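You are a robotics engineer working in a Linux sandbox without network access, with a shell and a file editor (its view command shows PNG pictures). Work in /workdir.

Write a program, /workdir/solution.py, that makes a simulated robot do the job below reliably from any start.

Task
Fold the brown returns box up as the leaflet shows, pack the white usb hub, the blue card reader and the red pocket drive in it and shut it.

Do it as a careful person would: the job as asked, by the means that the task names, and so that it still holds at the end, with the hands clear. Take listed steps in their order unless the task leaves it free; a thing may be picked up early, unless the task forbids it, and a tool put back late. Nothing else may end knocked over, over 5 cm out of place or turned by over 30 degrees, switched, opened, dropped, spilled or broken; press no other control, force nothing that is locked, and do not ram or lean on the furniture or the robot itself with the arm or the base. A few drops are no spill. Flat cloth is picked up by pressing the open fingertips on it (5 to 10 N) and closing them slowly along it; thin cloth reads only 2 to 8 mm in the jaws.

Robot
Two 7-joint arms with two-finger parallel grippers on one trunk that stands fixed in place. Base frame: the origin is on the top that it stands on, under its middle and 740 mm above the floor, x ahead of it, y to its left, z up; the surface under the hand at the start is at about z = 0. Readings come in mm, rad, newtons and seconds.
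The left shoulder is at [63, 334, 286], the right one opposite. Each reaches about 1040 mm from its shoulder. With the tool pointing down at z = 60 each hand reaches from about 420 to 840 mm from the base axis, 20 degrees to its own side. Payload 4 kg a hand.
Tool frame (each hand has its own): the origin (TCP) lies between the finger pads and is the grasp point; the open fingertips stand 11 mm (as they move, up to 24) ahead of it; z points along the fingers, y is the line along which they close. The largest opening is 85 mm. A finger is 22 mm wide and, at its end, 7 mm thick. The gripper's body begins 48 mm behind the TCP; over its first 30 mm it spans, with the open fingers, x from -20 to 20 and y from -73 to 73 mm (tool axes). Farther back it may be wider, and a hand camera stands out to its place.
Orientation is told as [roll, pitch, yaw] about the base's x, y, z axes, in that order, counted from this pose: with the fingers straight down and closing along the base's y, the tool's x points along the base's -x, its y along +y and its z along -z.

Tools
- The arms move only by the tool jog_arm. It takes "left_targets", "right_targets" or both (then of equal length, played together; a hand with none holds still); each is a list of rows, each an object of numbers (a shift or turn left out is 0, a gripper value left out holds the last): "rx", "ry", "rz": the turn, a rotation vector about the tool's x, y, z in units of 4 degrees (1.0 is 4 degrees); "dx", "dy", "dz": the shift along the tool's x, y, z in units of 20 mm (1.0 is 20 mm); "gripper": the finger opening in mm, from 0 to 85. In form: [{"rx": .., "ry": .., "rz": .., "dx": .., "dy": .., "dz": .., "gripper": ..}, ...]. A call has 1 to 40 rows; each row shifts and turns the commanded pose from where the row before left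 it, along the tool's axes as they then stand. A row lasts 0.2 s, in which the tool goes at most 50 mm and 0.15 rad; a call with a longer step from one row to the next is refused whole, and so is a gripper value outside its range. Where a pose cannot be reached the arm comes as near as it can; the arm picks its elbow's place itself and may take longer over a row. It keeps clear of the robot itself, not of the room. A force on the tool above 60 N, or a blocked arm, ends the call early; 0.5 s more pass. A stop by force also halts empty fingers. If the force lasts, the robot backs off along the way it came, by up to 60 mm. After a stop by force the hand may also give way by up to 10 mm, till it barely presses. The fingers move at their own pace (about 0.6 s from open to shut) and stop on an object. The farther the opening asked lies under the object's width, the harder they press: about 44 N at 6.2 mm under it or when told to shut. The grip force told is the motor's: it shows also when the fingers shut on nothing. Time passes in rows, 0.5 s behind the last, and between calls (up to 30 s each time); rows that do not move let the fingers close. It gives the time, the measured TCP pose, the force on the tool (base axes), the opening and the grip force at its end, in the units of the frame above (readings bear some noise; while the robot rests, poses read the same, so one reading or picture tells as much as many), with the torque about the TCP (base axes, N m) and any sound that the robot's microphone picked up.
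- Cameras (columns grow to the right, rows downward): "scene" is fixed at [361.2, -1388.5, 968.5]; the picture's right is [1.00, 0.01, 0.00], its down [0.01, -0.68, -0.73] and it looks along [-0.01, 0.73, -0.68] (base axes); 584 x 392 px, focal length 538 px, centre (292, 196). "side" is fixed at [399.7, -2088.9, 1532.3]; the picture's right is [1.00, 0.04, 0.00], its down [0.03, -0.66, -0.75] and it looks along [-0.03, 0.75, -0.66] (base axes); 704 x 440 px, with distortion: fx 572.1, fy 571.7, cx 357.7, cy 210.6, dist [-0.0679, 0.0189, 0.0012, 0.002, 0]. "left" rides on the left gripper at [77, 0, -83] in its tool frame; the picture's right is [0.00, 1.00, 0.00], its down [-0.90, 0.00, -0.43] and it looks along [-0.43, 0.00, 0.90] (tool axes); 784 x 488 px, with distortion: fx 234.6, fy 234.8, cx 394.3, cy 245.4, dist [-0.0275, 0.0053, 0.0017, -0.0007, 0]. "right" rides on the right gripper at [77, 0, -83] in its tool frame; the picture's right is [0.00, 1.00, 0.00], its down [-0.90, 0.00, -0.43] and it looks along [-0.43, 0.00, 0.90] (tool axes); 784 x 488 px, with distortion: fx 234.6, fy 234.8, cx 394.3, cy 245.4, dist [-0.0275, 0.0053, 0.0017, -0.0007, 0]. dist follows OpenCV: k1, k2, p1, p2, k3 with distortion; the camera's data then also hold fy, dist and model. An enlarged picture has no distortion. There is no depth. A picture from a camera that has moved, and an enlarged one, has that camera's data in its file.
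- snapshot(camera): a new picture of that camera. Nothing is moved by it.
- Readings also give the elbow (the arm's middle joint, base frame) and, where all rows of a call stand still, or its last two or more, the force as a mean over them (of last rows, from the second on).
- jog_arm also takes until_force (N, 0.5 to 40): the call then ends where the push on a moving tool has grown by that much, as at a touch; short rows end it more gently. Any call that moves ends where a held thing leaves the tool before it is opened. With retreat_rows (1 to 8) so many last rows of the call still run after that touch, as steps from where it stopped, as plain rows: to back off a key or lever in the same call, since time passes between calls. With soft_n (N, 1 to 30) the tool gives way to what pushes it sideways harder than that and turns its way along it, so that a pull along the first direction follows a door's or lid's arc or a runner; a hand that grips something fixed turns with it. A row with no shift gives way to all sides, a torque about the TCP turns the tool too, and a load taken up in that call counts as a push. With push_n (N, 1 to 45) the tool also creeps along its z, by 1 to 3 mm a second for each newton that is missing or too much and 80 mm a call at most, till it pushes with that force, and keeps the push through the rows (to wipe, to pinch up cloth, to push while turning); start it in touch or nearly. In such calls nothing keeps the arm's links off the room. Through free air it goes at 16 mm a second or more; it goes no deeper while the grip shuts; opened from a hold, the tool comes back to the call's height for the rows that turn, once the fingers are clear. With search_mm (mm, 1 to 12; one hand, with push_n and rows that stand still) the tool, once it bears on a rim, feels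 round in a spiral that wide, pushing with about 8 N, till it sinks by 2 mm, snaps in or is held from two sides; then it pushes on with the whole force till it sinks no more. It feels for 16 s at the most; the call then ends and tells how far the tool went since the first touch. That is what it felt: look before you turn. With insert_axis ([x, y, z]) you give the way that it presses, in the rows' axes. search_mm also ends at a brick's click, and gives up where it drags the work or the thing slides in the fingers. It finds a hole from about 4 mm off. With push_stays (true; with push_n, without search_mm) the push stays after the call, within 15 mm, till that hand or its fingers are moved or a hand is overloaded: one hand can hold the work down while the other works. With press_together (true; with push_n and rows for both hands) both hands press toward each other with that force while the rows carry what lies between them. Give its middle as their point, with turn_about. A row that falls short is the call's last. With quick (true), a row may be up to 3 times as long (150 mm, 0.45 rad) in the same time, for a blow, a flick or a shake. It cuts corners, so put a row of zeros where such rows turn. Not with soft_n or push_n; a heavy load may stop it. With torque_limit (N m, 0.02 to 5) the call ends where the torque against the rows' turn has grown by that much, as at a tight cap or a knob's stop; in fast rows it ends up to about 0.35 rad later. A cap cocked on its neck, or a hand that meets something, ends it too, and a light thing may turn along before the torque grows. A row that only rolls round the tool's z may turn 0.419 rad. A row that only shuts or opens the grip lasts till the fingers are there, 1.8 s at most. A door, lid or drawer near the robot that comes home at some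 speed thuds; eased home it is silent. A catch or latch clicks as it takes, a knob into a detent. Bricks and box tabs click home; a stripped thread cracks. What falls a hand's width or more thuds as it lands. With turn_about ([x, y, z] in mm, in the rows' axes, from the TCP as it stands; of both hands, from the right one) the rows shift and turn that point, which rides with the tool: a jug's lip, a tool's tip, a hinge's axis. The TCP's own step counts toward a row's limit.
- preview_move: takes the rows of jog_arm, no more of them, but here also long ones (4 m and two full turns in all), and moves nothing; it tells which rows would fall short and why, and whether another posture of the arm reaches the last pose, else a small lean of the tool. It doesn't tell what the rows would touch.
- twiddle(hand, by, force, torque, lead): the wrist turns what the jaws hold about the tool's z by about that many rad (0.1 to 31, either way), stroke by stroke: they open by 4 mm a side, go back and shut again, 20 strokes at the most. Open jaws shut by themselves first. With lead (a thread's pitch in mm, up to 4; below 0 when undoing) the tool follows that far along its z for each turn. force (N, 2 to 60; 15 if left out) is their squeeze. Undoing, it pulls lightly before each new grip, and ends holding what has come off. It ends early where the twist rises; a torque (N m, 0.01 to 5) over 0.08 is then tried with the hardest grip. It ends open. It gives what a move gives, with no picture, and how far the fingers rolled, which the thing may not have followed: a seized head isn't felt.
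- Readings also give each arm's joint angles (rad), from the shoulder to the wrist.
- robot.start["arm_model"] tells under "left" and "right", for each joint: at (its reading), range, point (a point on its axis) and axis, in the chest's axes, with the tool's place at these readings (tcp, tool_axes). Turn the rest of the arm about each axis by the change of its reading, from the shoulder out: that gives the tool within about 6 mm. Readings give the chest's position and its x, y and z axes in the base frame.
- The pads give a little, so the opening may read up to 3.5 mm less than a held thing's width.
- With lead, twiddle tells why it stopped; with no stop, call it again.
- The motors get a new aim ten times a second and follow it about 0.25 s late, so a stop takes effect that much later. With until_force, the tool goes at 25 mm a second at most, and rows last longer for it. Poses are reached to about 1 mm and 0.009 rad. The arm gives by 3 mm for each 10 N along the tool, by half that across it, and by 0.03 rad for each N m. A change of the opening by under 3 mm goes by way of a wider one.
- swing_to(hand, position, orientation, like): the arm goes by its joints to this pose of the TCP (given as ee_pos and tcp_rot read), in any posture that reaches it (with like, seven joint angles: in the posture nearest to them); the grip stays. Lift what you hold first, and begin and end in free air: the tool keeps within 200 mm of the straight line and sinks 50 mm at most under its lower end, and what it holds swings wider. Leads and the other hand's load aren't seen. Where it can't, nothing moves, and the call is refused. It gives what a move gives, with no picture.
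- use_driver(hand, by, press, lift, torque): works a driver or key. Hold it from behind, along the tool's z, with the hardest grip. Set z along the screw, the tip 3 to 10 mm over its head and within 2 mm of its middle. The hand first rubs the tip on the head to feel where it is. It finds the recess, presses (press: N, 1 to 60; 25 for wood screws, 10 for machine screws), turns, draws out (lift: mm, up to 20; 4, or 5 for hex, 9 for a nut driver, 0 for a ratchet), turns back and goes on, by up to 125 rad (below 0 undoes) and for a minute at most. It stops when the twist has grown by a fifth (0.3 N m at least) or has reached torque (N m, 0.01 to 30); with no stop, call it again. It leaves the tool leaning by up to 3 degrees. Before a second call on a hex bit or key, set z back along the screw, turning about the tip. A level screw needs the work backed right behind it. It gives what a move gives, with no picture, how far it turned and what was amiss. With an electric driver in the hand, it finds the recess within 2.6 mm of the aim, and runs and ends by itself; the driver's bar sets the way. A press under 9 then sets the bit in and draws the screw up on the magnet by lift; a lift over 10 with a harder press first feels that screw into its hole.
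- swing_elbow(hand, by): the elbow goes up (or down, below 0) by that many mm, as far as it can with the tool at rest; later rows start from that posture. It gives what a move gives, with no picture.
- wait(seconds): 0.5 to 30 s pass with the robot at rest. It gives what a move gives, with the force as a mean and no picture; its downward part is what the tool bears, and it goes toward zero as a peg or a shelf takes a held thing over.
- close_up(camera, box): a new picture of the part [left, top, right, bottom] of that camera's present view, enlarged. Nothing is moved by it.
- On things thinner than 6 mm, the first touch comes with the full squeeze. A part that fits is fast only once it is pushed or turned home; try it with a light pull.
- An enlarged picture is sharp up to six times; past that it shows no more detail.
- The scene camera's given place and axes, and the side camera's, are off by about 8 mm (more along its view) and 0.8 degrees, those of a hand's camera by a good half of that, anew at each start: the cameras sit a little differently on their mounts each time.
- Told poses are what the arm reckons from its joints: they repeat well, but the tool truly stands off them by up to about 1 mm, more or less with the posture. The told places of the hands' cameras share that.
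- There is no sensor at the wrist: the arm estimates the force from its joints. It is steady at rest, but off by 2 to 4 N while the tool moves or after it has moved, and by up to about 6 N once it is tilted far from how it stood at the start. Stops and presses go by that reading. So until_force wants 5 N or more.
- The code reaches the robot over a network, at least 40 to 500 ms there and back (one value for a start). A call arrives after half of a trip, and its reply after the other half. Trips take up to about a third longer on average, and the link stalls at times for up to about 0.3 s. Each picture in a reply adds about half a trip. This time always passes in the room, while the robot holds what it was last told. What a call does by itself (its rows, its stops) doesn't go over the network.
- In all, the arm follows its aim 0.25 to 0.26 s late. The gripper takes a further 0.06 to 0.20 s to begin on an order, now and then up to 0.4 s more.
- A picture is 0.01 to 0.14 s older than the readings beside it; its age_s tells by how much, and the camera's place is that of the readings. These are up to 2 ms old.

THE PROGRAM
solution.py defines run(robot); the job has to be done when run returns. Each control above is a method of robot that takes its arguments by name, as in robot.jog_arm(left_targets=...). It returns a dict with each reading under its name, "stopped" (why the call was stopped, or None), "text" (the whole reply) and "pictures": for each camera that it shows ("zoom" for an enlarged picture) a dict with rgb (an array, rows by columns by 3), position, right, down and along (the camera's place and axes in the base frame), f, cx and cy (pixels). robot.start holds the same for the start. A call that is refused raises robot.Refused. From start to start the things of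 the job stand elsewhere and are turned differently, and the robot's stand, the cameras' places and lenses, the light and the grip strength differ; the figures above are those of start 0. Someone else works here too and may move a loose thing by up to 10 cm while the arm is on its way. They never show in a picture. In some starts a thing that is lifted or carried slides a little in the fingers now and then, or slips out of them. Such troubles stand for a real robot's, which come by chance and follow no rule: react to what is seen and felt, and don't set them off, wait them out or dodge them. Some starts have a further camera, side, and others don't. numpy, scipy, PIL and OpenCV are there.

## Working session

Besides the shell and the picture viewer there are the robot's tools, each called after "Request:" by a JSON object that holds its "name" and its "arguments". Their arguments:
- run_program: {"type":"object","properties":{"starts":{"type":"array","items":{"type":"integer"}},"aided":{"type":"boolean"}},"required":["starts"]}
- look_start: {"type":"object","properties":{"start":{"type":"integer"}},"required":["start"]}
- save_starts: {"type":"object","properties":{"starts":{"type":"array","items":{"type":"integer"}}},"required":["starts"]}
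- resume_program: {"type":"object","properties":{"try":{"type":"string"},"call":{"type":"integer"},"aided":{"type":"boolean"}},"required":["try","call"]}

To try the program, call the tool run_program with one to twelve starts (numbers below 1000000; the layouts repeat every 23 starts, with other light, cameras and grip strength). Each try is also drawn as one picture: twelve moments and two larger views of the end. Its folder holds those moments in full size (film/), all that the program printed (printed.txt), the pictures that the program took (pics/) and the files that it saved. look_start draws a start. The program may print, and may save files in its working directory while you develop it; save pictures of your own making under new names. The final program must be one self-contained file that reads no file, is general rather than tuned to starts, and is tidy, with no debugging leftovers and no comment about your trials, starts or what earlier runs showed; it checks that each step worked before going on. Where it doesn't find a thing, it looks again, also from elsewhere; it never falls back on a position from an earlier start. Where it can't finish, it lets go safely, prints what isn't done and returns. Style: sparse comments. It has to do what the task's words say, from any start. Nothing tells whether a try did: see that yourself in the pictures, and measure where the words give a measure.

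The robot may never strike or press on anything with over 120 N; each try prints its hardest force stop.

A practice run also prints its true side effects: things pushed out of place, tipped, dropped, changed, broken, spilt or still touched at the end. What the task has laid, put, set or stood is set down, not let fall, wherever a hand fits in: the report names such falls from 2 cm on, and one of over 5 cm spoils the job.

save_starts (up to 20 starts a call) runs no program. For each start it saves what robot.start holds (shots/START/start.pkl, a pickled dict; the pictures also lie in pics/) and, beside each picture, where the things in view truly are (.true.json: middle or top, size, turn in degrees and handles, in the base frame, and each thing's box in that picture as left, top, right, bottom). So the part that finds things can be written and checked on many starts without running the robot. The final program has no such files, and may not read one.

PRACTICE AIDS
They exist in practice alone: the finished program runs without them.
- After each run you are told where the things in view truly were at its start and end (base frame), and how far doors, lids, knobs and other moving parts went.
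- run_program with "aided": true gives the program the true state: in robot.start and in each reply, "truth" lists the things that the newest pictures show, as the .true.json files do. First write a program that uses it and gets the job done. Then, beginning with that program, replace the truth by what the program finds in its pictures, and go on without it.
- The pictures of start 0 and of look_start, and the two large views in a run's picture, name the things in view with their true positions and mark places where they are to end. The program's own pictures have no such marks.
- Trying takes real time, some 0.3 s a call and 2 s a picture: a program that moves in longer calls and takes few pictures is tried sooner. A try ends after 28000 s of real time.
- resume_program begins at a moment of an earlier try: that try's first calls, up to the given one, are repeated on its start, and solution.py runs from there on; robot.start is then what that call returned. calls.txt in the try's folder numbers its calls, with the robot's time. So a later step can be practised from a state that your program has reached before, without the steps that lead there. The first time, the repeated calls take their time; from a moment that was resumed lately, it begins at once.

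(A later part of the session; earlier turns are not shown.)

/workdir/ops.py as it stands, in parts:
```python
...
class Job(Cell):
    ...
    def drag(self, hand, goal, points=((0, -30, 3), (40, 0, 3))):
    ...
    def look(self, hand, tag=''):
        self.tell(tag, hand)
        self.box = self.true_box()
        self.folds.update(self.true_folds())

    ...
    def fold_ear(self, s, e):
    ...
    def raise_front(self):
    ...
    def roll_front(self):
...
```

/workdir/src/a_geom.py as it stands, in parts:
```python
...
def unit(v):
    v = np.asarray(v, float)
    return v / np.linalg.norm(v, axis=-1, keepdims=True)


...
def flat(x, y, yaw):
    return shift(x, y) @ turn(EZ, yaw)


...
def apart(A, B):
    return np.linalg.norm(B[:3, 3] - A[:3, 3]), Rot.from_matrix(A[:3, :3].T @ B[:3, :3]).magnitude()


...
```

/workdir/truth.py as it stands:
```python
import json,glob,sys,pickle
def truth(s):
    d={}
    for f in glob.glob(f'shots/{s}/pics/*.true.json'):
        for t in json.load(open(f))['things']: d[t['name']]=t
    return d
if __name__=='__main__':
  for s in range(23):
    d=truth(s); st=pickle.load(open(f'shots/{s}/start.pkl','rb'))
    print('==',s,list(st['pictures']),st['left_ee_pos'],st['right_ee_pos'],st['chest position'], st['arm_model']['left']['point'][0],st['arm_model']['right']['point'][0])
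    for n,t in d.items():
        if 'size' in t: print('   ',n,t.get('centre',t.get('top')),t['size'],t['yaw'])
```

```bash
cd /workdir; cat ops.py dev.py e1.py off.py
```

```text
def leaning(tilt, azimuth, spin=0):
    """Tool axes with the body leaning toward the azimuth; with no spin, the camera is on its upper side."""
    return turn(EZ, azimuth) @ turn(EY, tilt) @ rigid(TOOL_DOWN, (0, 0, 0)) @ turn(EZ, spin)


def touching(point, axes, toward, opening=0):
    """Pose in which the part of the fingertips that is farthest in the given direction lies at the point."""
    d = axes[:3, :3].T @ toward
    corner = np.where(np.abs(d[:2]) > .02, np.sign(d[:2]), 0) * (11, opening / 2 + 7)
    return shift(*point) @ axes @ shift(-corner[0], -corner[1], -tip(opening))


def raised(T, height):
    return shift(z=height) @ T


def hold_ways(points):
    ways, costs = [], []
    for point in points:
        for tilt, azimuth, spin in [(0, 0, s) for s in range(0, 360, 90)] + \
                [(t, a, 0) for t in (15, 30, 45) for a in range(0, 360, 30)]:
            T = touching((*point, BOARD), leaning(tilt, azimuth, spin), -EZ)
            ways.append([raised(T, 45) @ shift(z=-55), T])
            costs.append(tilt / 3)
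    return ways, costs


def crease_frame(name, along):
    """On the crease of the flat panel: x outward, z up."""
    _, point, out, _ = PANELS[name]
    place = np.where(out, point, along)
    return shift(*place, BOARD / 2) @ turn(EZ, np.degrees(np.arctan2(out[1], out[0])))


class Scoop:
    """Poses, in a crease's frame, that raise a flat panel: one finger lifts its edge by friction, the other gets
    under it and pushes it round."""
    OPENING, LIFT = 40, 9.

    def __init__(self, length, spin, first, lean=15):
        self.length, self.spin, self.first, self.lean = length, spin, first, lean
        self.half = self.OPENING / 2 + 3.5
        self.lifted = np.degrees(self.LIFT / length)

    def pose(self, angle, radius, finger, depth, yaw=0., roll=0., lean=0.):
        point = apply(turn(-EY, angle), (radius, 0, -BOARD / 2)) + EY * finger * self.first * self.half
        return shift(*point) @ turn(EY, lean) @ turn(EX, roll * self.first) @ turn(EZ, yaw * self.first) @ \
            shift(11, -finger * self.first * self.half, tip(self.OPENING) - depth) @ leaning(0, 0, self.spin)

    def at_edge(self, inset):
        return self.pose(0, self.length - inset, 1, 0, 5)

    def lift(self, inset):
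        roll = np.degrees((self.LIFT - 1.5) / (2 * self.half))
        way = [self.pose(self.lifted * t, self.length - inset, 1, 0, 5, roll * max(0, t * 1.2 - .2)) for t in (.17, .6, 1)]
        way.append(self.pose(self.lifted, self.length - inset, 1, 0, 0, roll))
        way.append(self.pose(self.lifted, self.length - inset, -1, self.LIFT - 1.5, -4, roll))
        return way

    def push(self, angle, inset=0.):
        t = np.clip((angle - self.lifted) / 25, 0, 1)
        roll = np.degrees((self.LIFT - 1.5) / (2 * self.half)) * (1 - t)
        depth = np.interp(angle, (45, 70), (self.LIFT - 1.5, 13))
        inset = inset * np.interp(angle, (25, 55), (1, 0))
        if angle + self.lean >= 90:
            return self.pose(angle, self.length - depth, -1, 0, 0, 0, self.lean)
        return self.pose(angle, self.length - inset, -1, depth, -4 * (1 - t), roll, self.lean * t)

    def outline(self, last):
        way = [self.at_edge(-8), self.lift(0)[-1]] + [self.push(a) for a in (40, (40 + last) / 2, last)]
        return [raised(way[0], 120)] + way + [raised(way[-1], 90)]


class Fold:
    """A step that one hand does while the other holds the blank down; its poses are in the box's frame."""
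    costs, force, panels = 0., 30, ()

    def prepare(self, variants, hold_points, folds):
        self.variants, self.folds = variants, dict(folds)
        self.ways = np.array([self.outline(v) for v in variants])
        holds, self.hold_costs = hold_ways(hold_points)
        self.holds = np.array(holds)


class EdgeFold(Fold):
    opening = Scoop.OPENING

    def __init__(self, name, length, alongs, last, hold_points, folds, lean=15):
        self.name, self.last = name, last
        self.prepare([(crease_frame(name, a), Scoop(length, spin, first, lean))
                      for a in alongs for spin in (0, 180) for first in (1, -1)], hold_points, folds)

    def outline(self, variant):
        frame, scoop = variant
        return [frame @ T for T in scoop.outline(self.last)]


def side_fold(s, folds):
    return EdgeFold(('side', s), 53.5, (20, -10), 136, [(-s * 30, 30), (-s * 30, 60), (-s * 30, -30)], folds)


class EarFold(Fold):
    opening, force, costs = 30, 18, (0, 4, 4)

    def __init__(self, s, e, folds):
        self.name = ('ear', s, e)
        self.prepare([(spin, slant) for spin in (1, -1) for slant in (0, 15, -15)],
                     [(-s * 40, -e * 30), (0, 108), (0, 170), (0, 240), (0, -108), (0, -165)], folds)

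    def way(self, variant, angles):
        (spin, slant), (_, s, e) = variant, self.name
        grip = turn(EZ, slant, (s * 131, e * 122, 0)) @ tool((s * (131 + tip(3)), e * 122, BOARD / 2), -s * EX, spin * EY)
        return [panel_frame(self.name, {**self.folds, self.name: a}) @ grip for a in angles]

    def outline(self, variant):
        way = self.way(variant, (0, 35, 70, 105, 145, 90))
        return [way[0] @ shift(z=-80)] + way + [way[-1] @ shift(z=-80)]


class FrontRaise(Fold):
    opening = Scoop.OPENING
    top = shift(0, 3) @ crease_frame('inner', 0)

    def __init__(self, folds):
        self.prepare([Scoop(55.2, spin, first, 5) for spin in (0, 180) for first in (1, -1)],
                     [(0, 30), (0, 0), (0, 108)], folds)

    def way(self, scoop, steps):
        P = self.top[:3, 3]
        return [shift(*apply(crease_turn('front', wall), P) - P) @ self.top @ scoop.push(wall + roll) for wall, roll in steps]

    def outline(self, scoop):
        way = [self.top @ T for T in scoop.outline(45)[:4]] + self.way(scoop, ((45, 45), (90, 50), (45, 15)))
        return way + [raised(way[-1], 60)]


class FrontRoll(Fold):
    opening, force = 60, 25
    STEPS = [(42, 18), (55, 30), (70, 45), (85, 60), (90, 75), (90, 90)]

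    def __init__(self, folds):
        self.prepare([0, 180], [(0, 50), (0, 108), (0, 170), (0, 240)], folds)

    def pushing(self, spin, wall, roll):
        P = apply(panel_frame('inner', {'front': wall, 'rim': roll / 2, 'inner': roll / 2}), (0, -181, 0))
        return touching(P, leaning(0, 0, spin), EY, self.opening)

    def astride(self, spin, z, opening):
        return shift(0, -84 + opening / 2, z + tip(opening)) @ leaning(0, 0, spin)

    def outline(self, spin):
        way = [self.pushing(spin, *step) for step in self.STEPS[::2]]
        return [raised(way[0], 70)] + way + [self.astride(spin, 18, 36), self.astride(spin, 110, 36)]


class Job(Cell):
    def team(self, fold, box, enough=99):
        """Best choice for a fold: score, margin, working hand, variant, its joints, the hold and its joints."""
        best = (-99, -99)
        for hand in HANDS:
            Q, margin = self.rate(hand, box @ fold.ways, fold.opening, fold.panels, box, fold.folds)
            if margin.max() <= 0:
                continue
            H, hold_margin = self.rate(other(hand), box @ fold.holds, 0, PANELS, box, fold.folds)
            price, hold_price = np.resize(fold.costs, len(Q)), np.resize(fold.hold_costs, len(H))
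            some = np.argsort(price - margin)[:6]
            for j in np.argsort(hold_price - hold_margin)[:60]:
                if hold_margin[j] <= 0 or min(hold_margin[j], margin.max()) - hold_price[j] <= best[0] or best[0] > enough:
                    continue
                gap = np.minimum(self.mutual(hand, Q[some], fold.opening, H[j, -1], 0).min(1),
                                 self.mutual(hand, Q[some][:, [0, -1]], fold.opening, H[j, 0], 0).min(1)) - 8
                least = np.minimum(np.minimum(margin[some], gap), hold_margin[j])
                k = np.argmax(least - price[some])
                score = least[k] - price[some[k]] - hold_price[j]
                if score > best[0] and least[k] > 0:
                    best = (score, least[k], hand, some[k] % len(fold.ways), Q[some[k]], fold.holds[j % len(fold.holds)], H[j])
        return best

    def touch(self, hand, T, beyond=6):
        """Comes down onto what lies under the pose; tells how much higher than expected it is."""
        self.move(hand, [raised(T, 25), raised(T, 5)])
        if not self.move(hand, [raised(T, -beyond)], pace=(1.5, .1), until_force=5):
            raise Failed('nothing felt under the %s hand' % hand)
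        return self.pose(hand)[2, 3] - T[2, 3]

    def press(self, hand, force, stays=True):
        down = self.aim[hand][:3, :3].T @ -EZ
        self.move(hand, [self.aim[hand]] * 8, push_n=force, push_stays=stays, insert_axis=down.tolist())

    def drag(self, hand, goal, points=((0, -30, 3), (40, 0, 3))):
        ways = []
        for P in points:
            for s in range(0, 360, 90):
                g = touching(P, leaning(0, 0, s), -EZ, 85)
                ways.append([raised(self.box @ g, 110), self.box @ g, *[b @ g for b in between(self.box, goal, 4)], raised(goal @ g, 150)])
        w = ways[self.begin(hand, ways, 85)]
        self.grip(hand, 85)
        self.touch(hand, w[1])
        self.press(hand, 12, False)
        self.move(hand, w[2:-1], pace=(10, .05), push_n=12)
        self.move(hand, w[-1:])

    def set_team(self, fold):
        best = self.team(fold, self.box)
        if best[1] <= 0:
            raise Failed('the hands cannot get at the blank')
        _, margin, hand, i, Q, hold, H = best
        print('team %.0f' % margin, hand, i, 'hold', hold[1][:3, 3], hold[1][:3, 2] * 10)
        self.grip(hand, fold.opening)
        self.grip(other(hand), 0)
        self.travel_both({hand: (self.box @ fold.ways[i, 0], Q[0]), other(hand): (self.box @ hold[0], H[0])})
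        self.touch(other(hand), self.box @ hold[1])
        self.hold(other(hand), fold.force)
        self.look(hand)
        return hand, fold.variants[i]

    def hold(self, hand, force):
        T = self.aim[hand]
        z = T[:3, 2]
        give = force * .8 * -z[2] * z * (1, 1, 0)
        self.move(hand, [shift(*(-give * .8 - EZ * force * .8 * (.3 + .8 * (1 - z[2] ** 2)))) @ T], pace=(3, .1))
        self.press(hand, force)

    def scoop(self, hand, frame, scoop, last, preload=6):
        frame = raised(frame, self.touch(hand, frame @ scoop.at_edge(-8)))
        inset = preload + 1
        self.move(hand, [raised(frame @ scoop.at_edge(i), z) for i, z in ((-8, -.3), (0, -.5), (inset, -2))], pace=(3, .1))
        for _ in range(5):
            lag = frame[:3, 0] @ (self.pose(hand)[:3, 3] - self.aim[hand][:3, 3])
            if lag > preload:
                break
            inset += preload + 1.5 - lag
            self.move(hand, [raised(frame @ scoop.at_edge(inset), -2)], pace=(2, .1))
        frame = frame @ shift(lag - inset)
        self.move(hand, [frame @ T for T in scoop.lift(lag)], pace=(2, .03))
        angles = np.linspace(scoop.lifted, last, int(last / 5))[1:]
        self.move(hand, [frame @ scoop.push(a, lag) for a in angles], pace=(6, .05)); self.hand(hand, last)
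        return frame

    def leave(self, hand, height=45):
        T = raised(self.pose(hand), height)
        self.move(hand, [T, T @ shift(z=-55)])

    def look(self, hand, tag=''):
        self.tell(tag, hand)
        self.box = self.true_box()
        self.folds.update(self.true_folds())

    def fold_edge(self, fold, rest, preload=6):
        h, (frame, sc) = self.set_team(fold)
        F = self.scoop(h, self.box @ frame, sc, fold.last, preload)
        self.wait(10); self.look(h)
        self.move(h, [F @ sc.push(a) for a in np.linspace(fold.last, rest - 10, 6)], pace=(8, .1))
        self.leave(h); self.look(h, 'edge'); self.leave(other(h))

    def fold_ear(self, s, e):
        fold = EarFold(s, e, self.folds)
        h, v = self.set_team(fold)
        W = lambda a: [self.box @ T for T in fold.way(v, a)]
        self.move(h, [W([0])[0] @ shift(z=-40), W([0])[0]], pace=(15, .1))
        print('grip', self.grip(h, 0))
        self.move(h, W(range(0, 146, 5)), pace=(15, .1))
        self.wait(6)
        self.move(h, W(range(140, 84, -5)), pace=(15, .1))
        self.grip(h, 25)
        self.move(h, [self.aim[h] @ shift(z=-80)]); self.look(h, 'ear'); self.leave(other(h))

    def raise_front(self):
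        fold = FrontRaise(self.folds)
        h, sc = self.set_team(fold)
        B = self.scoop(h, self.box @ fold.top, sc, 45) @ inv(fold.top); self.look(h, 'cracked')
        for part in ([(b, 45) for b in range(5, 46, 5)], [(b, 45) for b in range(50, 91, 5)]):
            self.move(h, [B @ T for T in fold.way(sc, part)], pace=(7, .1)); self.hand(h); self.look(h, 'up')
        self.wait(6)
        self.move(h, [B @ T for T in fold.way(sc, ((75, 35), (60, 25), (45, 15), (35, 15)))], pace=(12, .1))
        self.leave(h); self.look(h, 'rest'); self.leave(other(h))

    def roll_front(self):
        f = FrontRoll(self.folds)
        h, sp = self.set_team(f)
        B = self.box
        self.move(h, [B @ f.pushing(sp, *f.STEPS[0])], pace=(15, .1))
        self.move(h, [B @ f.pushing(sp, *a) for a in f.STEPS], pace=(6, .1)); self.hand(h); self.look(h, 'level')
        self.move(h, [B @ f.pushing(sp, 90, 105)], pace=(4, .1))
        self.move(h, [B @ shift(0, 42 - o) @ f.astride(sp, 48, o) for o in (54, 48, 42)], (54, 48, 42), pace=(4, .1)); self.hand(h); self.look(h, 'astride')
        self.move(h, [B @ f.astride(sp, 35, 38), B @ f.astride(sp, 22, 34)], (38, 34), pace=(4, .1)); self.hand(h); self.look(h, 'down')
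        for o in (28, 22, 16, 10):
            self.move(h, [B @ f.astride(sp, 19, o)], o, pace=(2, .1)); self.hand(h); self.look(h, o)
        print(self.grip(h, 0)); self.look(h, 'pinched')
        self.grip(h, 25); self.leave(h); self.look(h, 'free'); self.leave(other(h))


def wall_folds():
    folds, steps = {}, []
    for s in (1, -1):
        steps.append(side_fold(s, folds))
        folds['side', s] = 79
    for e in (-1, 1):
        for s in (1, -1):
            steps.append(EarFold(s, e, folds))
            folds['ear', s, e] = 85
    steps.append(FrontRaise(folds))
    steps.append(FrontRoll({**folds, 'front': 52, 'rim': 12, 'inner': 12}))
    return steps


np.set_printoptions(precision=1,suppress=True,linewidth=200)
KEY={'front wall':'front','wall top':'rim','inner wall':'inner','back wall':'back','lid':'lid','lid flap':'flap'}
for _s,_n in((1,'right'),(-1,'left')):
    KEY[_n+' side']=('side',_s);KEY[_n+' lid wing']=('wing',_s);KEY[_n+' front ear']=('ear',_s,-1);KEY[_n+' back ear']=('ear',_s,1)
def short(k): return k if isinstance(k,str) else k[0]+''.join('-+'[a>0] for a in k[1:])
class Dev:
    truth=None; loud=True
    def note(s,rep):
        super().note(rep); s.eat(rep)
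        ex=[l for l in rep.get('text','').split('\n') if l and not l.startswith(('left_','right_','left joints','right joints','time','chest','stopped','truth','The picture','picture'))]
        if 'as much as was asked' in (rep.get('stopped') or ''): return rep
        if rep.get('stopped') or ex and 'pictures' not in rep: print('  #%d'%(s.robot._n-1),(rep.get('stopped') or '')[:90],' '.join(ex)[:260])
        return rep
    def eat(s,rep):
        if s.truth is None: s.truth={}
        t=rep.get('truth')
        if t:
            for a in (t['things'] if isinstance(t,dict) else t): s.truth[a['name'].replace('brown returns box ','')]=a
    def true_box(s):
        b=s.truth['brown returns box']; return flat(*b['centre'][:2],b['yaw'])
    def true_folds(s): return {KEY.get(k,k):v['now'] for k,v in s.truth.items() if 'now' in v}
    def setup(s):
        s.eat(s.robot.start)
        l=s.truth.get('box leaflet')
        if l: s.leaflet=flat(*l['centre'][:2],l['yaw'])
    def tell(s,tag='',cam=None):
        if cam: s.note(s.robot.snapshot(camera=cam))
        b=s.truth['brown returns box']
        print('#%d t%.0f'%(s.robot._n-1,s.state['time']),tag,*(['box',b['centre'],b['yaw'],b['tilt'],' '.join('%s=%.0f'%(short(k),v) for k,v in s.true_folds().items() if abs(v)>.5)] if cam else []))
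    def hand(s,h,tag=''):
        I=inv(s.box); T=I@s.pose(h); tp=apply(T,(0,0,tip(s.opening(h))))
        print('#%d t%.0f'%(s.robot._n-1,s.state['time']),tag,h[0],'tip',tp,'lag',apply(I,s.pose(h)[:3,3])-apply(I,s.aim[h][:3,3]),'F',I[:3,:3]@s.force(h),'op',s.opening(h))
    def zoom(s,cam,P,w):
        c=s.robot.start['pictures'].get(cam) or s.cams[cam]; d=apply(s.box,P)-c['position']; z=d@c['along']
        u=c['f']*(d@c['right'])/z+c['cx']; v=c['f']*(d@c['down'])/z+c['cy']; r=w*c['f']/z
        s.note(s.robot.close_up(camera=cam,box=[int(max(0,u-r*1.49)),int(max(0,v-r)),int(u+r*1.49),int(v+r)]))
class X(Dev,Job): pass
def run(robot):
    x=X(robot); x.leaflet=flat(420,-53,-55); h='right'
    x.folds={('side',1):77,('side',-1):80,('ear',1,-1):85,('ear',-1,-1):85}
    x.look(h)
    for s in(1,-1): x.fold_ear(s,1)
    x.raise_front()
import glob,pickle,time,sys
exec(''.join(open(f).read() for f in sorted(glob.glob('/workdir/src/*.py'))+['/workdir/dev.py','/workdir/ops.py']))
from truth import truth
class Fake:
    def __init__(s,n): s.start=pickle.load(open(f'/workdir/shots/{n}/start.pkl','rb'))
LFAM=(1,4,5,8,9,10,14,16,21)
def uv(u,v): return (u+v)/2**.5,(v-u)/2**.5
def job(n):
    x=Job(Fake(n)); l=truth(n)['box leaflet']; x.leaflet=flat(*l['centre'][:2],l['yaw'])
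    x.walls=[(np.array([1,0.]),645)] if n in LFAM else [(unit([1,1]),435)]
    return x
```

```bash
cd /workdir; tail -5 runs/035_start22/calls.txt; tail -20 runs/035_start22/printed.txt; ls runs | tail -5; ls runs/035_start22
```

```text
156 411.3 s jog_arm
157 412.6 s jog_arm
158 414.1 s jog_arm
159 414.4 s snapshot
160 416.0 s jog_arm
grip 3.1
#12 t394  r tip [104.6 121.8  35.1] lag [ 0.4 -0.  -0. ] F [0.8 0.8 1.4] op 3.1
#13 t401  r tip [80.3 42.2 40.6] lag [ 0.8  0.3 -0.1] F [-2.5  1.1 -0.4] op 3.1
#15 t408  box [403.0, -477.0, 2.0] 42.0 0 ear--=85 side-=80 ear++=146 ear+-=85 side+=77
#19 t414 ear box [403.0, -477.0, 2.0] 42.0 0 ear--=85 side-=80 ear++=86 ear+-=85 side+=76
Traceback (most recent call last):
  File "solution.py", line 722, in run
    for s in(1,-1): x.fold_ear(s,1)
                    ~~~~~~~~~~^^^^^
  File "solution.py", line 661, in fold_ear
    h, i, w, back = self.set_team(ways, 30, holds, costs=[0, 4, 4], force=18)
                    ~~~~~~~~~~~~~^^^^^^^^^^^^^^^^^^^^^^^^^^^^^^^^^^^^^^^^^^^^
  File "solution.py", line 597, in set_team
    margin, hand, i, Q, hold, H = self.team(ways, opening, holds, panels, costs=costs)
    ^^^^^^^^^^^^^^^^^^^^^^^^^^^
ValueError: not enough values to unpack (expected 6, got 1)
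031_start22
032_start22
033_start3
034_start22
035_start22
calls.txt
film
film.png
pics
printed.txt
solution.py
```

View /workdir/start0/pics/000_scene.png

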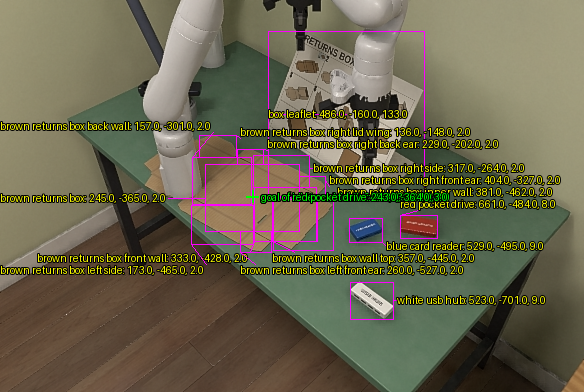

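```bash
cd /workdir; cat > e1.py <<'EOF'
class X(Dev,Job): pass
def uv(u,v): return (u+v)/2**.5,(v-u)/2**.5
def run(robot):
    x=X(robot); x.leaflet=flat(420,-53,-55); h='right'; x.walls=[(unit([1,1]),435)]
    x.folds={('side',1):76,('side',-1):80,('ear',1,-1):85,('ear',-1,-1):85,('ear',1,1):86}
    x.look(h)
    goal=flat(*uv(670,-35),50)
    for k in range(2):
        x.drag(h,goal); x.look(h,'dragged')
        if apart(x.box,goal)[0]<8: break
    x.fold_ear(-1,1)
    x.raise_front()
EOF
./m
```

```text
(no output)
```

Request:
{"name": "resume_program", "arguments": {"try": "runs/035_start22", "call": 160, "aided": true}}

```text
start 22: the program ran to its end; ended at 550 s after 60 calls; force stops 0; side effects: none; picture: runs/036_start22/film.png
truly, at the start (base frame, mm): brown returns box middle [245.0, -306.0, 2.0], turned 44.0 degrees; white usb hub middle [475.0, -635.0, 9.0], turned 104.0 degrees; brown returns box inside top [244.0, -305.0, 3.0], turned 44.0 degrees; blue card reader middle [448.0, -490.0, 9.0], turned -36.0 degrees; red pocket drive middle [559.0, -428.0, 8.0], turned -60.0 degrees; box leaflet middle [420.0, -53.0, 133.0], turned -55.0 degrees; brown returns box inner wall middle [361.0, -427.0, 2.0], turned to -0.0 degrees (shut 90.0, open 0.0); brown returns box wall top middle [340.0, -405.0, 2.0], turned to -0.0 degrees (shut 90.0, open 0.0); brown returns box front wall middle [320.0, -384.0, 2.0], turned to -0.0 degrees (shut 90.0, open 0.0); brown returns box left front ear middle [231.0, -469.0, 2.0], turned to -0.0 degrees (shut 90.0, open 0.0); brown returns box right front ear middle [408.0, -298.0, 2.0], turned to -0.0 degrees (shut 90.0, open 0.0); brown returns box right side middle [333.0, -220.0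, 2.0], turned to 0.0 degrees (shut 90.0, open 0.0)
truly, at the end (base frame, mm): brown returns box middle [444.0, -496.0, 2.0], turned 48.0 degrees; white usb hub middle [523.0, -806.0, 9.0], turned 45.0 degrees; brown returns box inside top [443.0, -495.0, 3.0], turned 48.0 degrees; blue card reader middle [594.0, -721.0, 9.0], turned -135.0 degrees; red pocket drive middle [707.0, -396.0, 8.0], turned -135.0 degrees; brown returns box back wall middle [363.0, -424.0, 2.0], turned to 0.2 degrees (shut 90.0, open 0.0); brown returns box lid middle [286.0, -356.0, 2.0], turned to 0.0 degrees (shut 90.0, open 0.0); brown returns box right back ear middle [439.0, -381.0, 38.0], turned to 85.2 degrees (shut 90.0, open 0.0); brown returns box left back ear middle [335.0, -497.0, 33.0], turned to 84.4 degrees (shut 90.0, open 0.0); brown returns box right lid wing middle [359.0, -270.0, 2.0], turned to 0.2 degrees (shut 90.0, open 0.0); brown returns box inner wall middle [562.0, -600.0, 26.0], turned to -0.4 degrees (shut 90.0, open 0.0); brown returns box left lid wing middle [209.0, -438.0, 2.0], turned to 0.2 degrees (shut 90.0, open 0.0); brown returns box lid flap middle [213.0, -291.0, 2.0], turned to 0.1 degrees (shut 90.0, open 0.0); brown returns box right side middle [516.0, -415.0, 26.0], turned to 63.1 degrees (shut 90.0, open 0.0); brown returns box wall top middle [547.0, -587.0, 4.0], turned to 47.6 degrees (shut 90.0, open 0.0); brown returns box right front ear middle [560.0, -488.0, 39.0], turned to 84.6 degrees (shut 90.0, open 0.0)
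truly, parts that move: brown returns box inner wall turns from 90 (shut) to 0 (open) degrees: -0 at the start, -0.4 to 14.7 on the way, -0.4 at the end; brown returns box wall top turns from 90 (shut) to 0 (open) degrees: -0 at the start, -0 to 70.8 on the way, 47.6 at the end; brown returns box front wall turns from 90 (shut) to 0 (open) degrees: -0 at the start, -1.2 to 14.6 on the way, -1.2 at the end; brown returns box left front ear turns from 90 (shut) to 0 (open) degrees: -0 at the start, -0 to 85.1 on the way, 84.9 at the end; brown returns box right front ear turns from 90 (shut) to 0 (open) degrees: -0 at the start, -0 to 84.9 on the way, 84.6 at the end; brown returns box right side turns from 90 (shut) to 0 (open) degrees: 0 at the start, 0 to 77.3 on the way, 63.1 at the end; brown returns box lid turns from 90 (shut) to 0 (open) degrees: 0.4 at the start, -0.1 to 0.4 on the way, 0 at the end; brown returns box lid flap turns from 90 (shut) to 0 (open) degrees: 0.1 at the start, 0.1 to 0.1 on the way, 0.1 at the end
#1 t416  box [403.0, -477.0, 2.0] 42.0 0 ear++=86 side+=76 ear+-=85 side-=80
  #8 stopped in row 3 (right hand): the held thing left the tool; the commanded pose is now the 
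#9 t430 dragged box [438.0, -493.0, 2.0] 47.0 0 ear++=85 side+=63 ear+-=85 side-=79 ear--=85
#17 t443 dragged box [446.0, -497.0, 2.0] 49.0 0 ear++=85 side+=63 ear+-=85 side-=79 ear--=85
team 24 right 3 hold [  0.  240.   26.9] [  0.   0. -10.]
#26 t464  box [446.0, -499.0, 2.0] 49.0 0 ear++=85 side+=63 ear+-=85 side-=79 ear--=85
grip 2.9
#34 t487 ear box [446.0, -500.0, 2.0] 49.0 0 ear++=85 side+=63 ear+-=85 ear-+=84 side-=79 ear--=85
team 37 right 3 hold [  4.6 115.9  27.7] [-3.5 -6.1 -7.1]
#44 t512  box [446.0, -500.0, 2.0] 49.0 0 ear++=85 side+=63 ear+-=85 ear-+=84 side-=79 ear--=85
#50 t526 45 r tip [   0.2 -189.9   33.2] lag [ 0.2 -5.1  3.8] F [ -0.3 -10.5  -0.2] op 40.0
#51 t526 cracked box [446.0, -500.0, 2.0] 49.0 0 ear++=85 side+=63 ear+-=85 ear-+=84 side-=79 front=6 ear--=85 rim=20 inner=15
#52 t530  r tip [   0.5 -132.6   82.6] lag [ 0.5 -0.9 -0.2] F [ 0.1 -3.1 -0.7] op 40.0
#53 t530 up box [446.0, -499.0, 9.0] 48.0 5 ear++=85 side+=63 back=5 ear+-=85 ear-+=84 side-=79 front=15 ear--=85 rim=71 inner=12
#54 t535  r tip [  0.3 -61.6  87.8] lag [ 0.1  0.3 -0.4] F [-0.2 -1.9 -0.4] op 40.0
#55 t535 up box [446.0, -500.0, 2.0] 48.0 0 ear++=85 side+=63 ear+-=85 ear-+=84 side-=79 front=-1 ear--=85 rim=48
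#59 t548 rest box [446.0, -500.0, 2.0] 48.0 0 ear++=85 side+=63 ear+-=85 ear-+=84 side-=79 front=-1 ear--=85 rim=48
```

View /workdir/runs/036_start22/film.png

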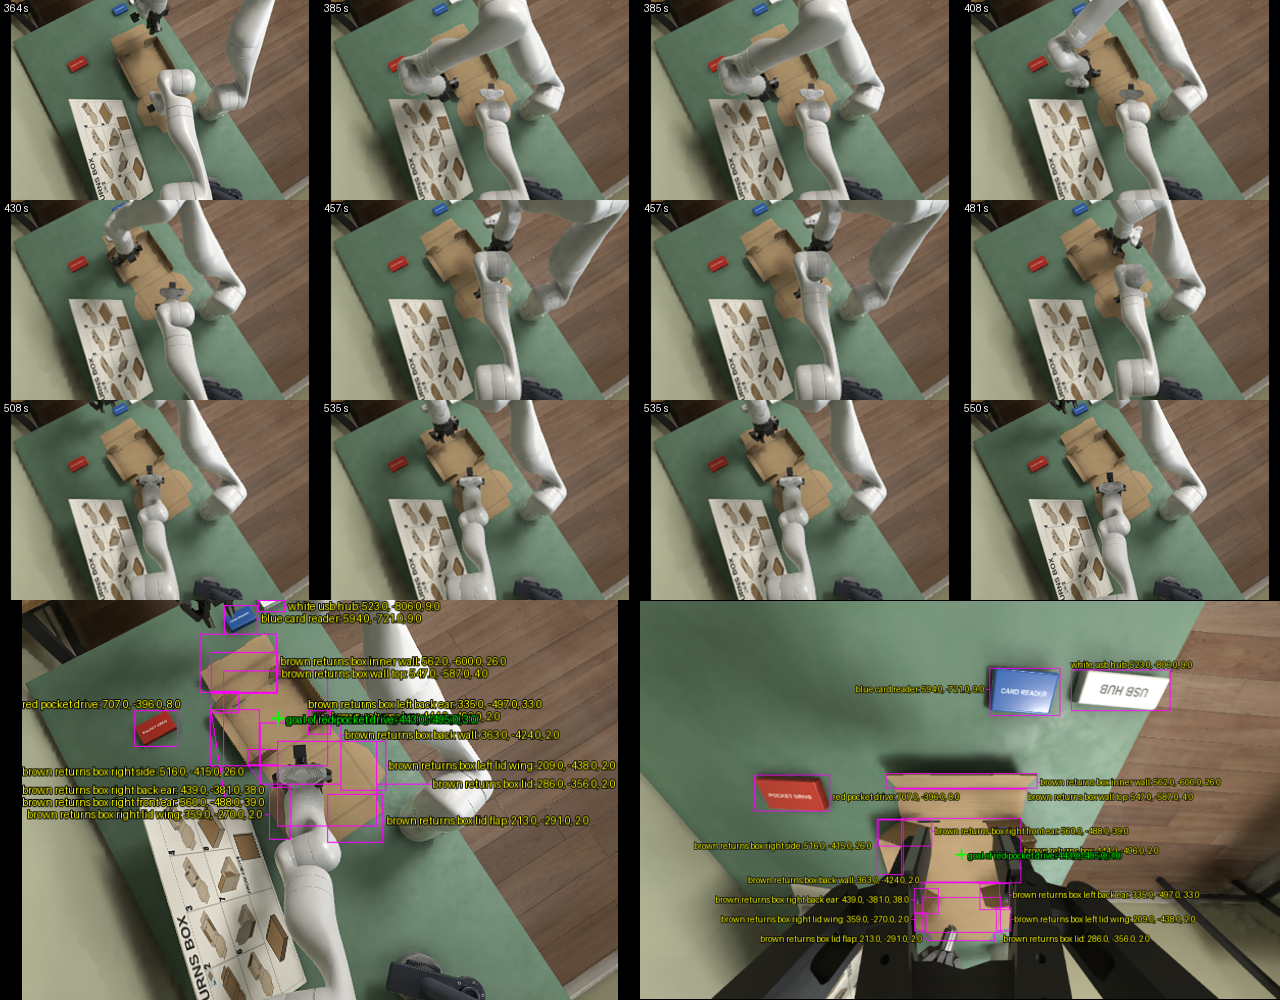

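```bash
cd /workdir; ls runs/036_start22/pics runs/036_start22/film; sed -n 160,222p runs/036_start22/calls.txt | tr '\n' ';'
```

```text
runs/036_start22/film:
00_364s.png
01_385s.png
02_385s.png
03_408s.png
04_430s.png
05_457s.png
06_457s.png
07_481s.png
08_508s.png
09_535s.png
10_535s.png
11_550s.png

runs/036_start22/pics:
206_right.json
206_right.png
215_right.json
215_right.png
223_right.json
223_right.png
233_right.json
233_right.png
242_right.json
242_right.png
253_right.json
253_right.png
260_right.json
260_right.png
262_right.json
262_right.png
265_right.json
265_right.png
269_right.json
269_right.png
160 416.0 s jog_arm;161 416.2 s snapshot;162 419.6 s swing_to;163 420.9 s jog_arm;164 422.5 s jog_arm;165 424.5 s jog_arm;166 426.8 s jog_arm;167 429.2 s jog_arm;168 430.4 s jog_arm;169 430.6 s snapshot;170 432.5 s swing_to;171 433.4 s jog_arm;172 434.9 s jog_arm;173 437.0 s jog_arm;174 439.4 s jog_arm;175 440.9 s jog_arm;176 443.0 s jog_arm;177 443.2 s snapshot;178 444.8 s jog_arm;179 445.7 s jog_arm;180 448.8 s swing_to;181 456.9 s swing_to;182 458.4 s jog_arm;183 460.7 s jog_arm;184 461.8 s jog_arm;185 464.2 s jog_arm;186 464.4 s snapshot;187 466.5 s jog_arm;188 467.8 s jog_arm;189 474.6 s jog_arm;190 481.4 s wait;191 484.6 s jog_arm;192 485.8 s jog_arm;193 487.3 s jog_arm;194 487.6 s snapshot;195 489.2 s jog_arm;196 490.7 s jog_arm;197 491.6 s jog_arm;198 499.5 s swing_to;199 503.5 s swing_to;200 505.1 s jog_arm;201 507.5 s jog_arm;202 509.7 s jog_arm;203 512.1 s jog_arm;204 512.3 s snapshot;205 514.2 s jog_arm;206 516.4 s jog_arm;207 518.5 s jog_arm;208 519.6 s jog_arm;209 523.2 s jog_arm;210 525.5 s jog_arm;211 525.8 s snapshot;212 530.2 s jog_arm;213 530.5 s snapshot;214 535.0 s jog_arm;215 535.3 s snapshot;216 542.1 s wait;217 545.5 s jog_arm;218 547.7 s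 jog_arm;219 548.0 s snapshot;220 549.8 s jog_arm;
```

```bash
cd /workdir; python3 - <<'EOF'
s=open('ops.py').read()
s=s.replace("[(0, 30), (0, 0), (0, 108)], folds)","[(0, 20), (0, 0), (0, -20)], folds)")
open('ops.py','w').write(s)
EOF
cat > e1.py <<'EOF'
class X(Dev,Job): pass
def uv(u,v): return (u+v)/2**.5,(v-u)/2**.5
def run(robot):
    x=X(robot); x.leaflet=flat(420,-53,-55); h='right'; x.walls=[(unit([1,1]),435)]
    x.folds={('side',1):63,('side',-1):80,('ear',1,-1):85,('ear',-1,-1):85,('ear',1,1):86,('ear',-1,1):86}
    x.look(h)
    x.raise_front()
    x.roll_front()
EOF
./m
```

```text
(no output)
```

Request:
{"name": "resume_program", "arguments": {"try": "runs/036_start22", "call": 195, "aided": true}}

```text
start 22: the program ran to its end; ended at 608 s after 60 calls; force stops 0; side effects: none; picture: runs/037_start22/film.png
truly, at the start (base frame, mm): brown returns box middle [245.0, -306.0, 2.0], turned 44.0 degrees; white usb hub middle [475.0, -635.0, 9.0], turned 104.0 degrees; brown returns box inside top [244.0, -305.0, 3.0], turned 44.0 degrees; blue card reader middle [448.0, -490.0, 9.0], turned -36.0 degrees; red pocket drive middle [559.0, -428.0, 8.0], turned -60.0 degrees; box leaflet middle [420.0, -53.0, 133.0], turned -55.0 degrees; brown returns box inner wall middle [361.0, -427.0, 2.0], turned to -0.0 degrees (shut 90.0, open 0.0); brown returns box wall top middle [340.0, -405.0, 2.0], turned to -0.0 degrees (shut 90.0, open 0.0); brown returns box front wall middle [320.0, -384.0, 2.0], turned to -0.0 degrees (shut 90.0, open 0.0); brown returns box left front ear middle [231.0, -469.0, 2.0], turned to -0.0 degrees (shut 90.0, open 0.0); brown returns box right front ear middle [408.0, -298.0, 2.0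], turned to -0.0 degrees (shut 90.0, open 0.0); brown returns box right side middle [333.0, -220.0, 2.0], turned to 0.0 degrees (shut 90.0, open 0.0)
truly, at the end (base frame, mm): brown returns box middle [441.0, -497.0, 2.0], turned 48.0 degrees; white usb hub middle [523.0, -806.0, 9.0], turned 45.0 degrees; brown returns box inside top [439.0, -496.0, 3.0], turned 48.0 degrees; blue card reader middle [594.0, -721.0, 9.0], turned -135.0 degrees; red pocket drive middle [707.0, -396.0, 8.0], turned -135.0 degrees; brown returns box inner wall middle [518.0, -566.0, 76.0], turned to 7.0 degrees (shut 90.0, open 0.0); brown returns box lid middle [283.0, -356.0, 2.0], turned to 0.0 degrees (shut 90.0, open 0.0); brown returns box wall top middle [525.0, -571.0, 48.0], turned to 47.2 degrees (shut 90.0, open 0.0); brown returns box back wall middle [360.0, -425.0, 2.0], turned to -0.0 degrees (shut 90.0, open 0.0); brown returns box front wall middle [513.0, -562.0, 23.0], turned to 53.6 degrees (shut 90.0, open 0.0); brown returns box right back ear middle [429.0, -388.0, 33.0], turned to 84.2 degrees (shut 90.0, open 0.0); brown returns box right front ear middle [549.0, -495.0, 34.0], turned to 85.6 degrees (shut 90.0, open 0.0); brown returns box left front ear middle [453.0, -604.0, 33.0], turned to 85.6 degrees (shut 90.0, open 0.0); brown returns box left back ear middle [332.0, -497.0, 33.0], turned to 84.4 degrees (shut 90.0, open 0.0); brown returns box right lid wing middle [355.0, -270.0, 2.0], turned to 0.2 degrees (shut 90.0, open 0.0); brown returns box left lid wing middle [205.0, -438.0, 2.0], turned to 0.2 degrees (shut 90.0, open 0.0)
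truly, parts that move: brown returns box inner wall turns from 90 (shut) to 0 (open) degrees: -0 at the start, -0 to 18.2 on the way, 7 at the end; brown returns box wall top turns from 90 (shut) to 0 (open) degrees: -0 at the start, -0 to 85.1 on the way, 47.2 at the end; brown returns box front wall turns from 90 (shut) to 0 (open) degrees: -0 at the start, -0 to 95.7 on the way, 53.6 at the end; brown returns box left front ear turns from 90 (shut) to 0 (open) degrees: -0 at the start, -0 to 122.3 on the way, 85.6 at the end; brown returns box right front ear turns from 90 (shut) to 0 (open) degrees: -0 at the start, -0 to 119.4 on the way, 85.6 at the end; brown returns box right side turns from 90 (shut) to 0 (open) degrees: 0 at the start, 0 to 88.1 on the way, 86.6 at the end; brown returns box right back ear turns from 90 (shut) to 0 (open) degrees: 85.5 at the start, 84.1 to 85.5 on the way, 84.2 at the end; brown returns box lid turns from 90 (shut) to 0 (open) degrees: 0 at the start, -0.1 to 0.1 on the way, 0 at the end
1.8 -1.5  0.4] F [-0.6 -3.9  0.4] op 40.0
#21 t536 up box [444.0, -501.0, 1.0] 48.0 0 ear-+=84 side-=79 ear++=84 ear--=85 side+=63 front=39 ear+-=85 inner=12 rim=41
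#22 t541  r tip [  1.  -62.   88.8] lag [-0.4  0.   0.7] F [-0.1 -1.4  2.1] op 40.0
#23 t541 up box [444.0, -501.0, 1.0] 48.0 0 ear-+=84 side-=79 ear++=84 ear--=94 side+=63 front=89 ear+-=102 inner=9 rim=37
#27 t554 rest box [444.0, -501.0, 1.0] 48.0 0 ear-+=84 side-=79 ear++=84 ear--=86 side+=63 front=50 ear+-=86 inner=1 rim=21
team 40 right 0 hold [ -2.2 166.2  28.9] [-1.3 -2.2 -9.7]
#38 t576  box [441.0, -497.0, 2.0] 48.0 0 ear-+=84 side-=79 ear++=84 ear--=86 side+=63 front=49 ear+-=86 inner=1 rim=20
#40 t584  r tip [  0.4 -72.3  65.4] lag [0.4 1.5 4.2] F [-0.8  0.8  7.8] op 61.6
#41 t584 level box [441.0, -498.0, 2.0] 48.0 0 ear-+=84 side-=79 ear++=84 ear--=111 side+=63 front=94 ear+-=118 inner=11 rim=52
#43 t587  r tip [  1.3 -62.6  51.2] lag [ 0.5 -0.3  2.8] F [ 1.3 -5.   1.7] op 45.2
#44 t587 astride box [441.0, -498.0, 2.0] 48.0 0 ear-+=84 side-=79 ear++=84 ear--=122 side+=63 front=96 ear+-=117 inner=9 rim=52
#45 t590  r tip [  1.3 -66.8  35.8] lag [ 0.6 -0.4 13.1] F [-1.2  2.8 23. ] op 40.3
#46 t590 down box [441.0, -498.0, 2.0] 48.0 0 ear-+=84 side-=82 ear++=84 ear--=117 side+=82 front=93 ear+-=119 inner=16 rim=64
#47 t592  r tip [  1.6 -71.   34.3] lag [ 0.8 -1.6 14.2] F [-1.4  2.9 23.4] op 39.3
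#48 t592 28 box [441.0, -498.0, 2.0] 48.0 0 ear-+=84 side-=82 ear++=84 ear--=113 side+=83 front=88 ear+-=115 inner=17 rim=70
#49 t593  r tip [  1.5 -72.   34.2] lag [ 0.6  0.2 13.8] F [-1.2  4.5 21.4] op 38.5
#50 t593 22 box [441.0, -498.0, 2.0] 48.0 0 ear-+=84 side-=82 ear++=84 ear--=111 side+=83 front=87 ear+-=114 inner=17 rim=72
#51 t595  r tip [  1.4 -74.4  34. ] lag [ 0.6  0.8 13.4] F [-1.3  6.7 22.4] op 38.5
#52 t595 16 box [441.0, -498.0, 2.0] 48.0 0 ear-+=84 side-=82 ear++=84 ear--=108 side+=83 front=84 ear+-=111 inner=18 rim=74
#53 t596  r tip [  1.5 -77.9  33.4] lag [ 0.7  0.4 12.8] F [-1.2  5.2 20.6] op 38.5
#54 t596 10 box [441.0, -498.0, 2.0] 48.0 0 ear-+=84 side-=82 ear++=84 ear--=104 side+=83 front=81 ear+-=107 inner=18 rim=77
34.1
#56 t602 pinched box [441.0, -498.0, 2.0] 48.0 0 ear-+=84 side-=82 ear++=84 ear--=104 side+=88 front=83 ear+-=107 inner=13 rim=85
  #57 stopped in row 1 (right hand): the held thing left the tool; the commanded pose is now the 
#59 t606 free box [441.0, -498.0, 2.0] 48.0 0 ear-+=84 side-=82 ear++=84 ear--=86 side+=87 front=54 ear+-=86 inner=7 rim=47
```

```bash
cd /workdir; cat mont.py; ls runs/037_start22/pics | grep png | tr '\n' ' '; head -22 runs/037_start22/printed.txt
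```

```text
import sys
from PIL import Image, ImageDraw
def mont(out,files,cols=2,size=None):
    ims=[Image.open(f).convert('RGB') for f in files]
    w,h=size or (max(i.size[0] for i in ims),max(i.size[1] for i in ims))
    rows=(len(ims)+cols-1)//cols
    W=Image.new('RGB',(w*cols,h*rows))
    for k,(i,f) in enumerate(zip(ims,files)):
        s=min(w/i.size[0],h/i.size[1])
        if size: i=i.resize((int(i.size[0]*s),int(i.size[1]*s)),Image.LANCZOS)
        ImageDraw.Draw(i).text((3,3),f.split('/')[-1],fill=(255,255,0))
        W.paste(i,(w*(k%cols),h*(k//cols)))
    W.save(out)
if __name__=='__main__':
    a=sys.argv
    size=None
    if 'x' in a[3] and a[3][0].isdigit() and '.' not in a[3]:
        size=tuple(map(int,a[3].split('x'))); files=a[4:]
    else: files=a[3:]
    mont(a[1],files,int(a[2]),size)
246_right.png 258_right.png 265_right.png 267_right.png 270_right.png 274_right.png 286_right.png 289_right.png 292_right.png 294_right.png 296_right.png 298_right.png 300_right.png 302_right.png 305_right.png 308_right.png #1 t489  box [446.0, -500.0, 2.0] 49.0 0 ear-+=84 side-=79 ear++=85 ear--=85 side+=63
team 15 right 2 hold [ 0.  29.1 27.7] [-0.  -7.1 -7.1]
#12 t518  box [445.0, -500.0, 1.0] 48.0 0 ear-+=84 side-=79 ear++=84 ear--=85 side+=63 ear+-=85
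#18 t532 45 r tip [  -1.7 -191.2   32.8] lag [-1.7 -5.7  3.5] F [  0.  -10.1   1.1] op 40.0
#19 t532 cracked box [444.0, -501.0, 1.0] 48.0 0 ear-+=84 side-=79 ear++=84 ear--=85 side+=63 front=8 ear+-=85 inner=15 rim=16
#20 t536  r tip [  -0.4 -134.    83.1] lag [-1.8 -1.5  0.4] F [-0.6 -3.9  0.4] op 40.0
#21 t536 up box [444.0, -501.0, 1.0] 48.0 0 ear-+=84 side-=79 ear++=84 ear--=85 side+=63 front=39 ear+-=85 inner=12 rim=41
#22 t541  r tip [  1.  -62.   88.8] lag [-0.4  0.   0.7] F [-0.1 -1.4  2.1] op 40.0
#23 t541 up box [444.0, -501.0, 1.0] 48.0 0 ear-+=84 side-=79 ear++=84 ear--=94 side+=63 front=89 ear+-=102 inner=9 rim=37
#27 t554 rest box [444.0, -501.0, 1.0] 48.0 0 ear-+=84 side-=79 ear++=84 ear--=86 side+=63 front=50 ear+-=86 inner=1 rim=21
team 40 right 0 hold [ -2.2 166.2  28.9] [-1.3 -2.2 -9.7]
#38 t576  box [441.0, -497.0, 2.0] 48.0 0 ear-+=84 side-=79 ear++=84 ear--=86 side+=63 front=49 ear+-=86 inner=1 rim=20
#40 t584  r tip [  0.4 -72.3  65.4] lag [0.4 1.5 4.2] F [-0.8  0.8  7.8] op 61.6
#41 t584 level box [441.0, -498.0, 2.0] 48.0 0 ear-+=84 side-=79 ear++=84 ear--=111 side+=63 front=94 ear+-=118 inner=11 rim=52
#43 t587  r tip [  1.3 -62.6  51.2] lag [ 0.5 -0.3  2.8] F [ 1.3 -5.   1.7] op 45.2
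#44 t587 astride box [441.0, -498.0, 2.0] 48.0 0 ear-+=84 side-=79 ear++=84 ear--=122 side+=63 front=96 ear+-=117 inner=9 rim=52
#45 t590  r tip [  1.3 -66.8  35.8] lag [ 0.6 -0.4 13.1] F [-1.2  2.8 23. ] op 40.3
#46 t590 down box [441.0, -498.0, 2.0] 48.0 0 ear-+=84 side-=82 ear++=84 ear--=117 side+=82 front=93 ear+-=119 inner=16 rim=64
#47 t592  r tip [  1.6 -71.   34.3] lag [ 0.8 -1.6 14.2] F [-1.4  2.9 23.4] op 39.3
#48 t592 28 box [441.0, -498.0, 2.0] 48.0 0 ear-+=84 side-=82 ear++=84 ear--=113 side+=83 front=88 ear+-=115 inner=17 rim=70
#49 t593  r tip [  1.5 -72.   34.2] lag [ 0.6  0.2 13.8] F [-1.2  4.5 21.4] op 38.5
#50 t593 22 box [441.0, -498.0, 2.0] 48.0 0 ear-+=84 side-=82 ear++=84 ear--=111 side+=83 front=87 ear+-=114 inner=17 rim=72
```

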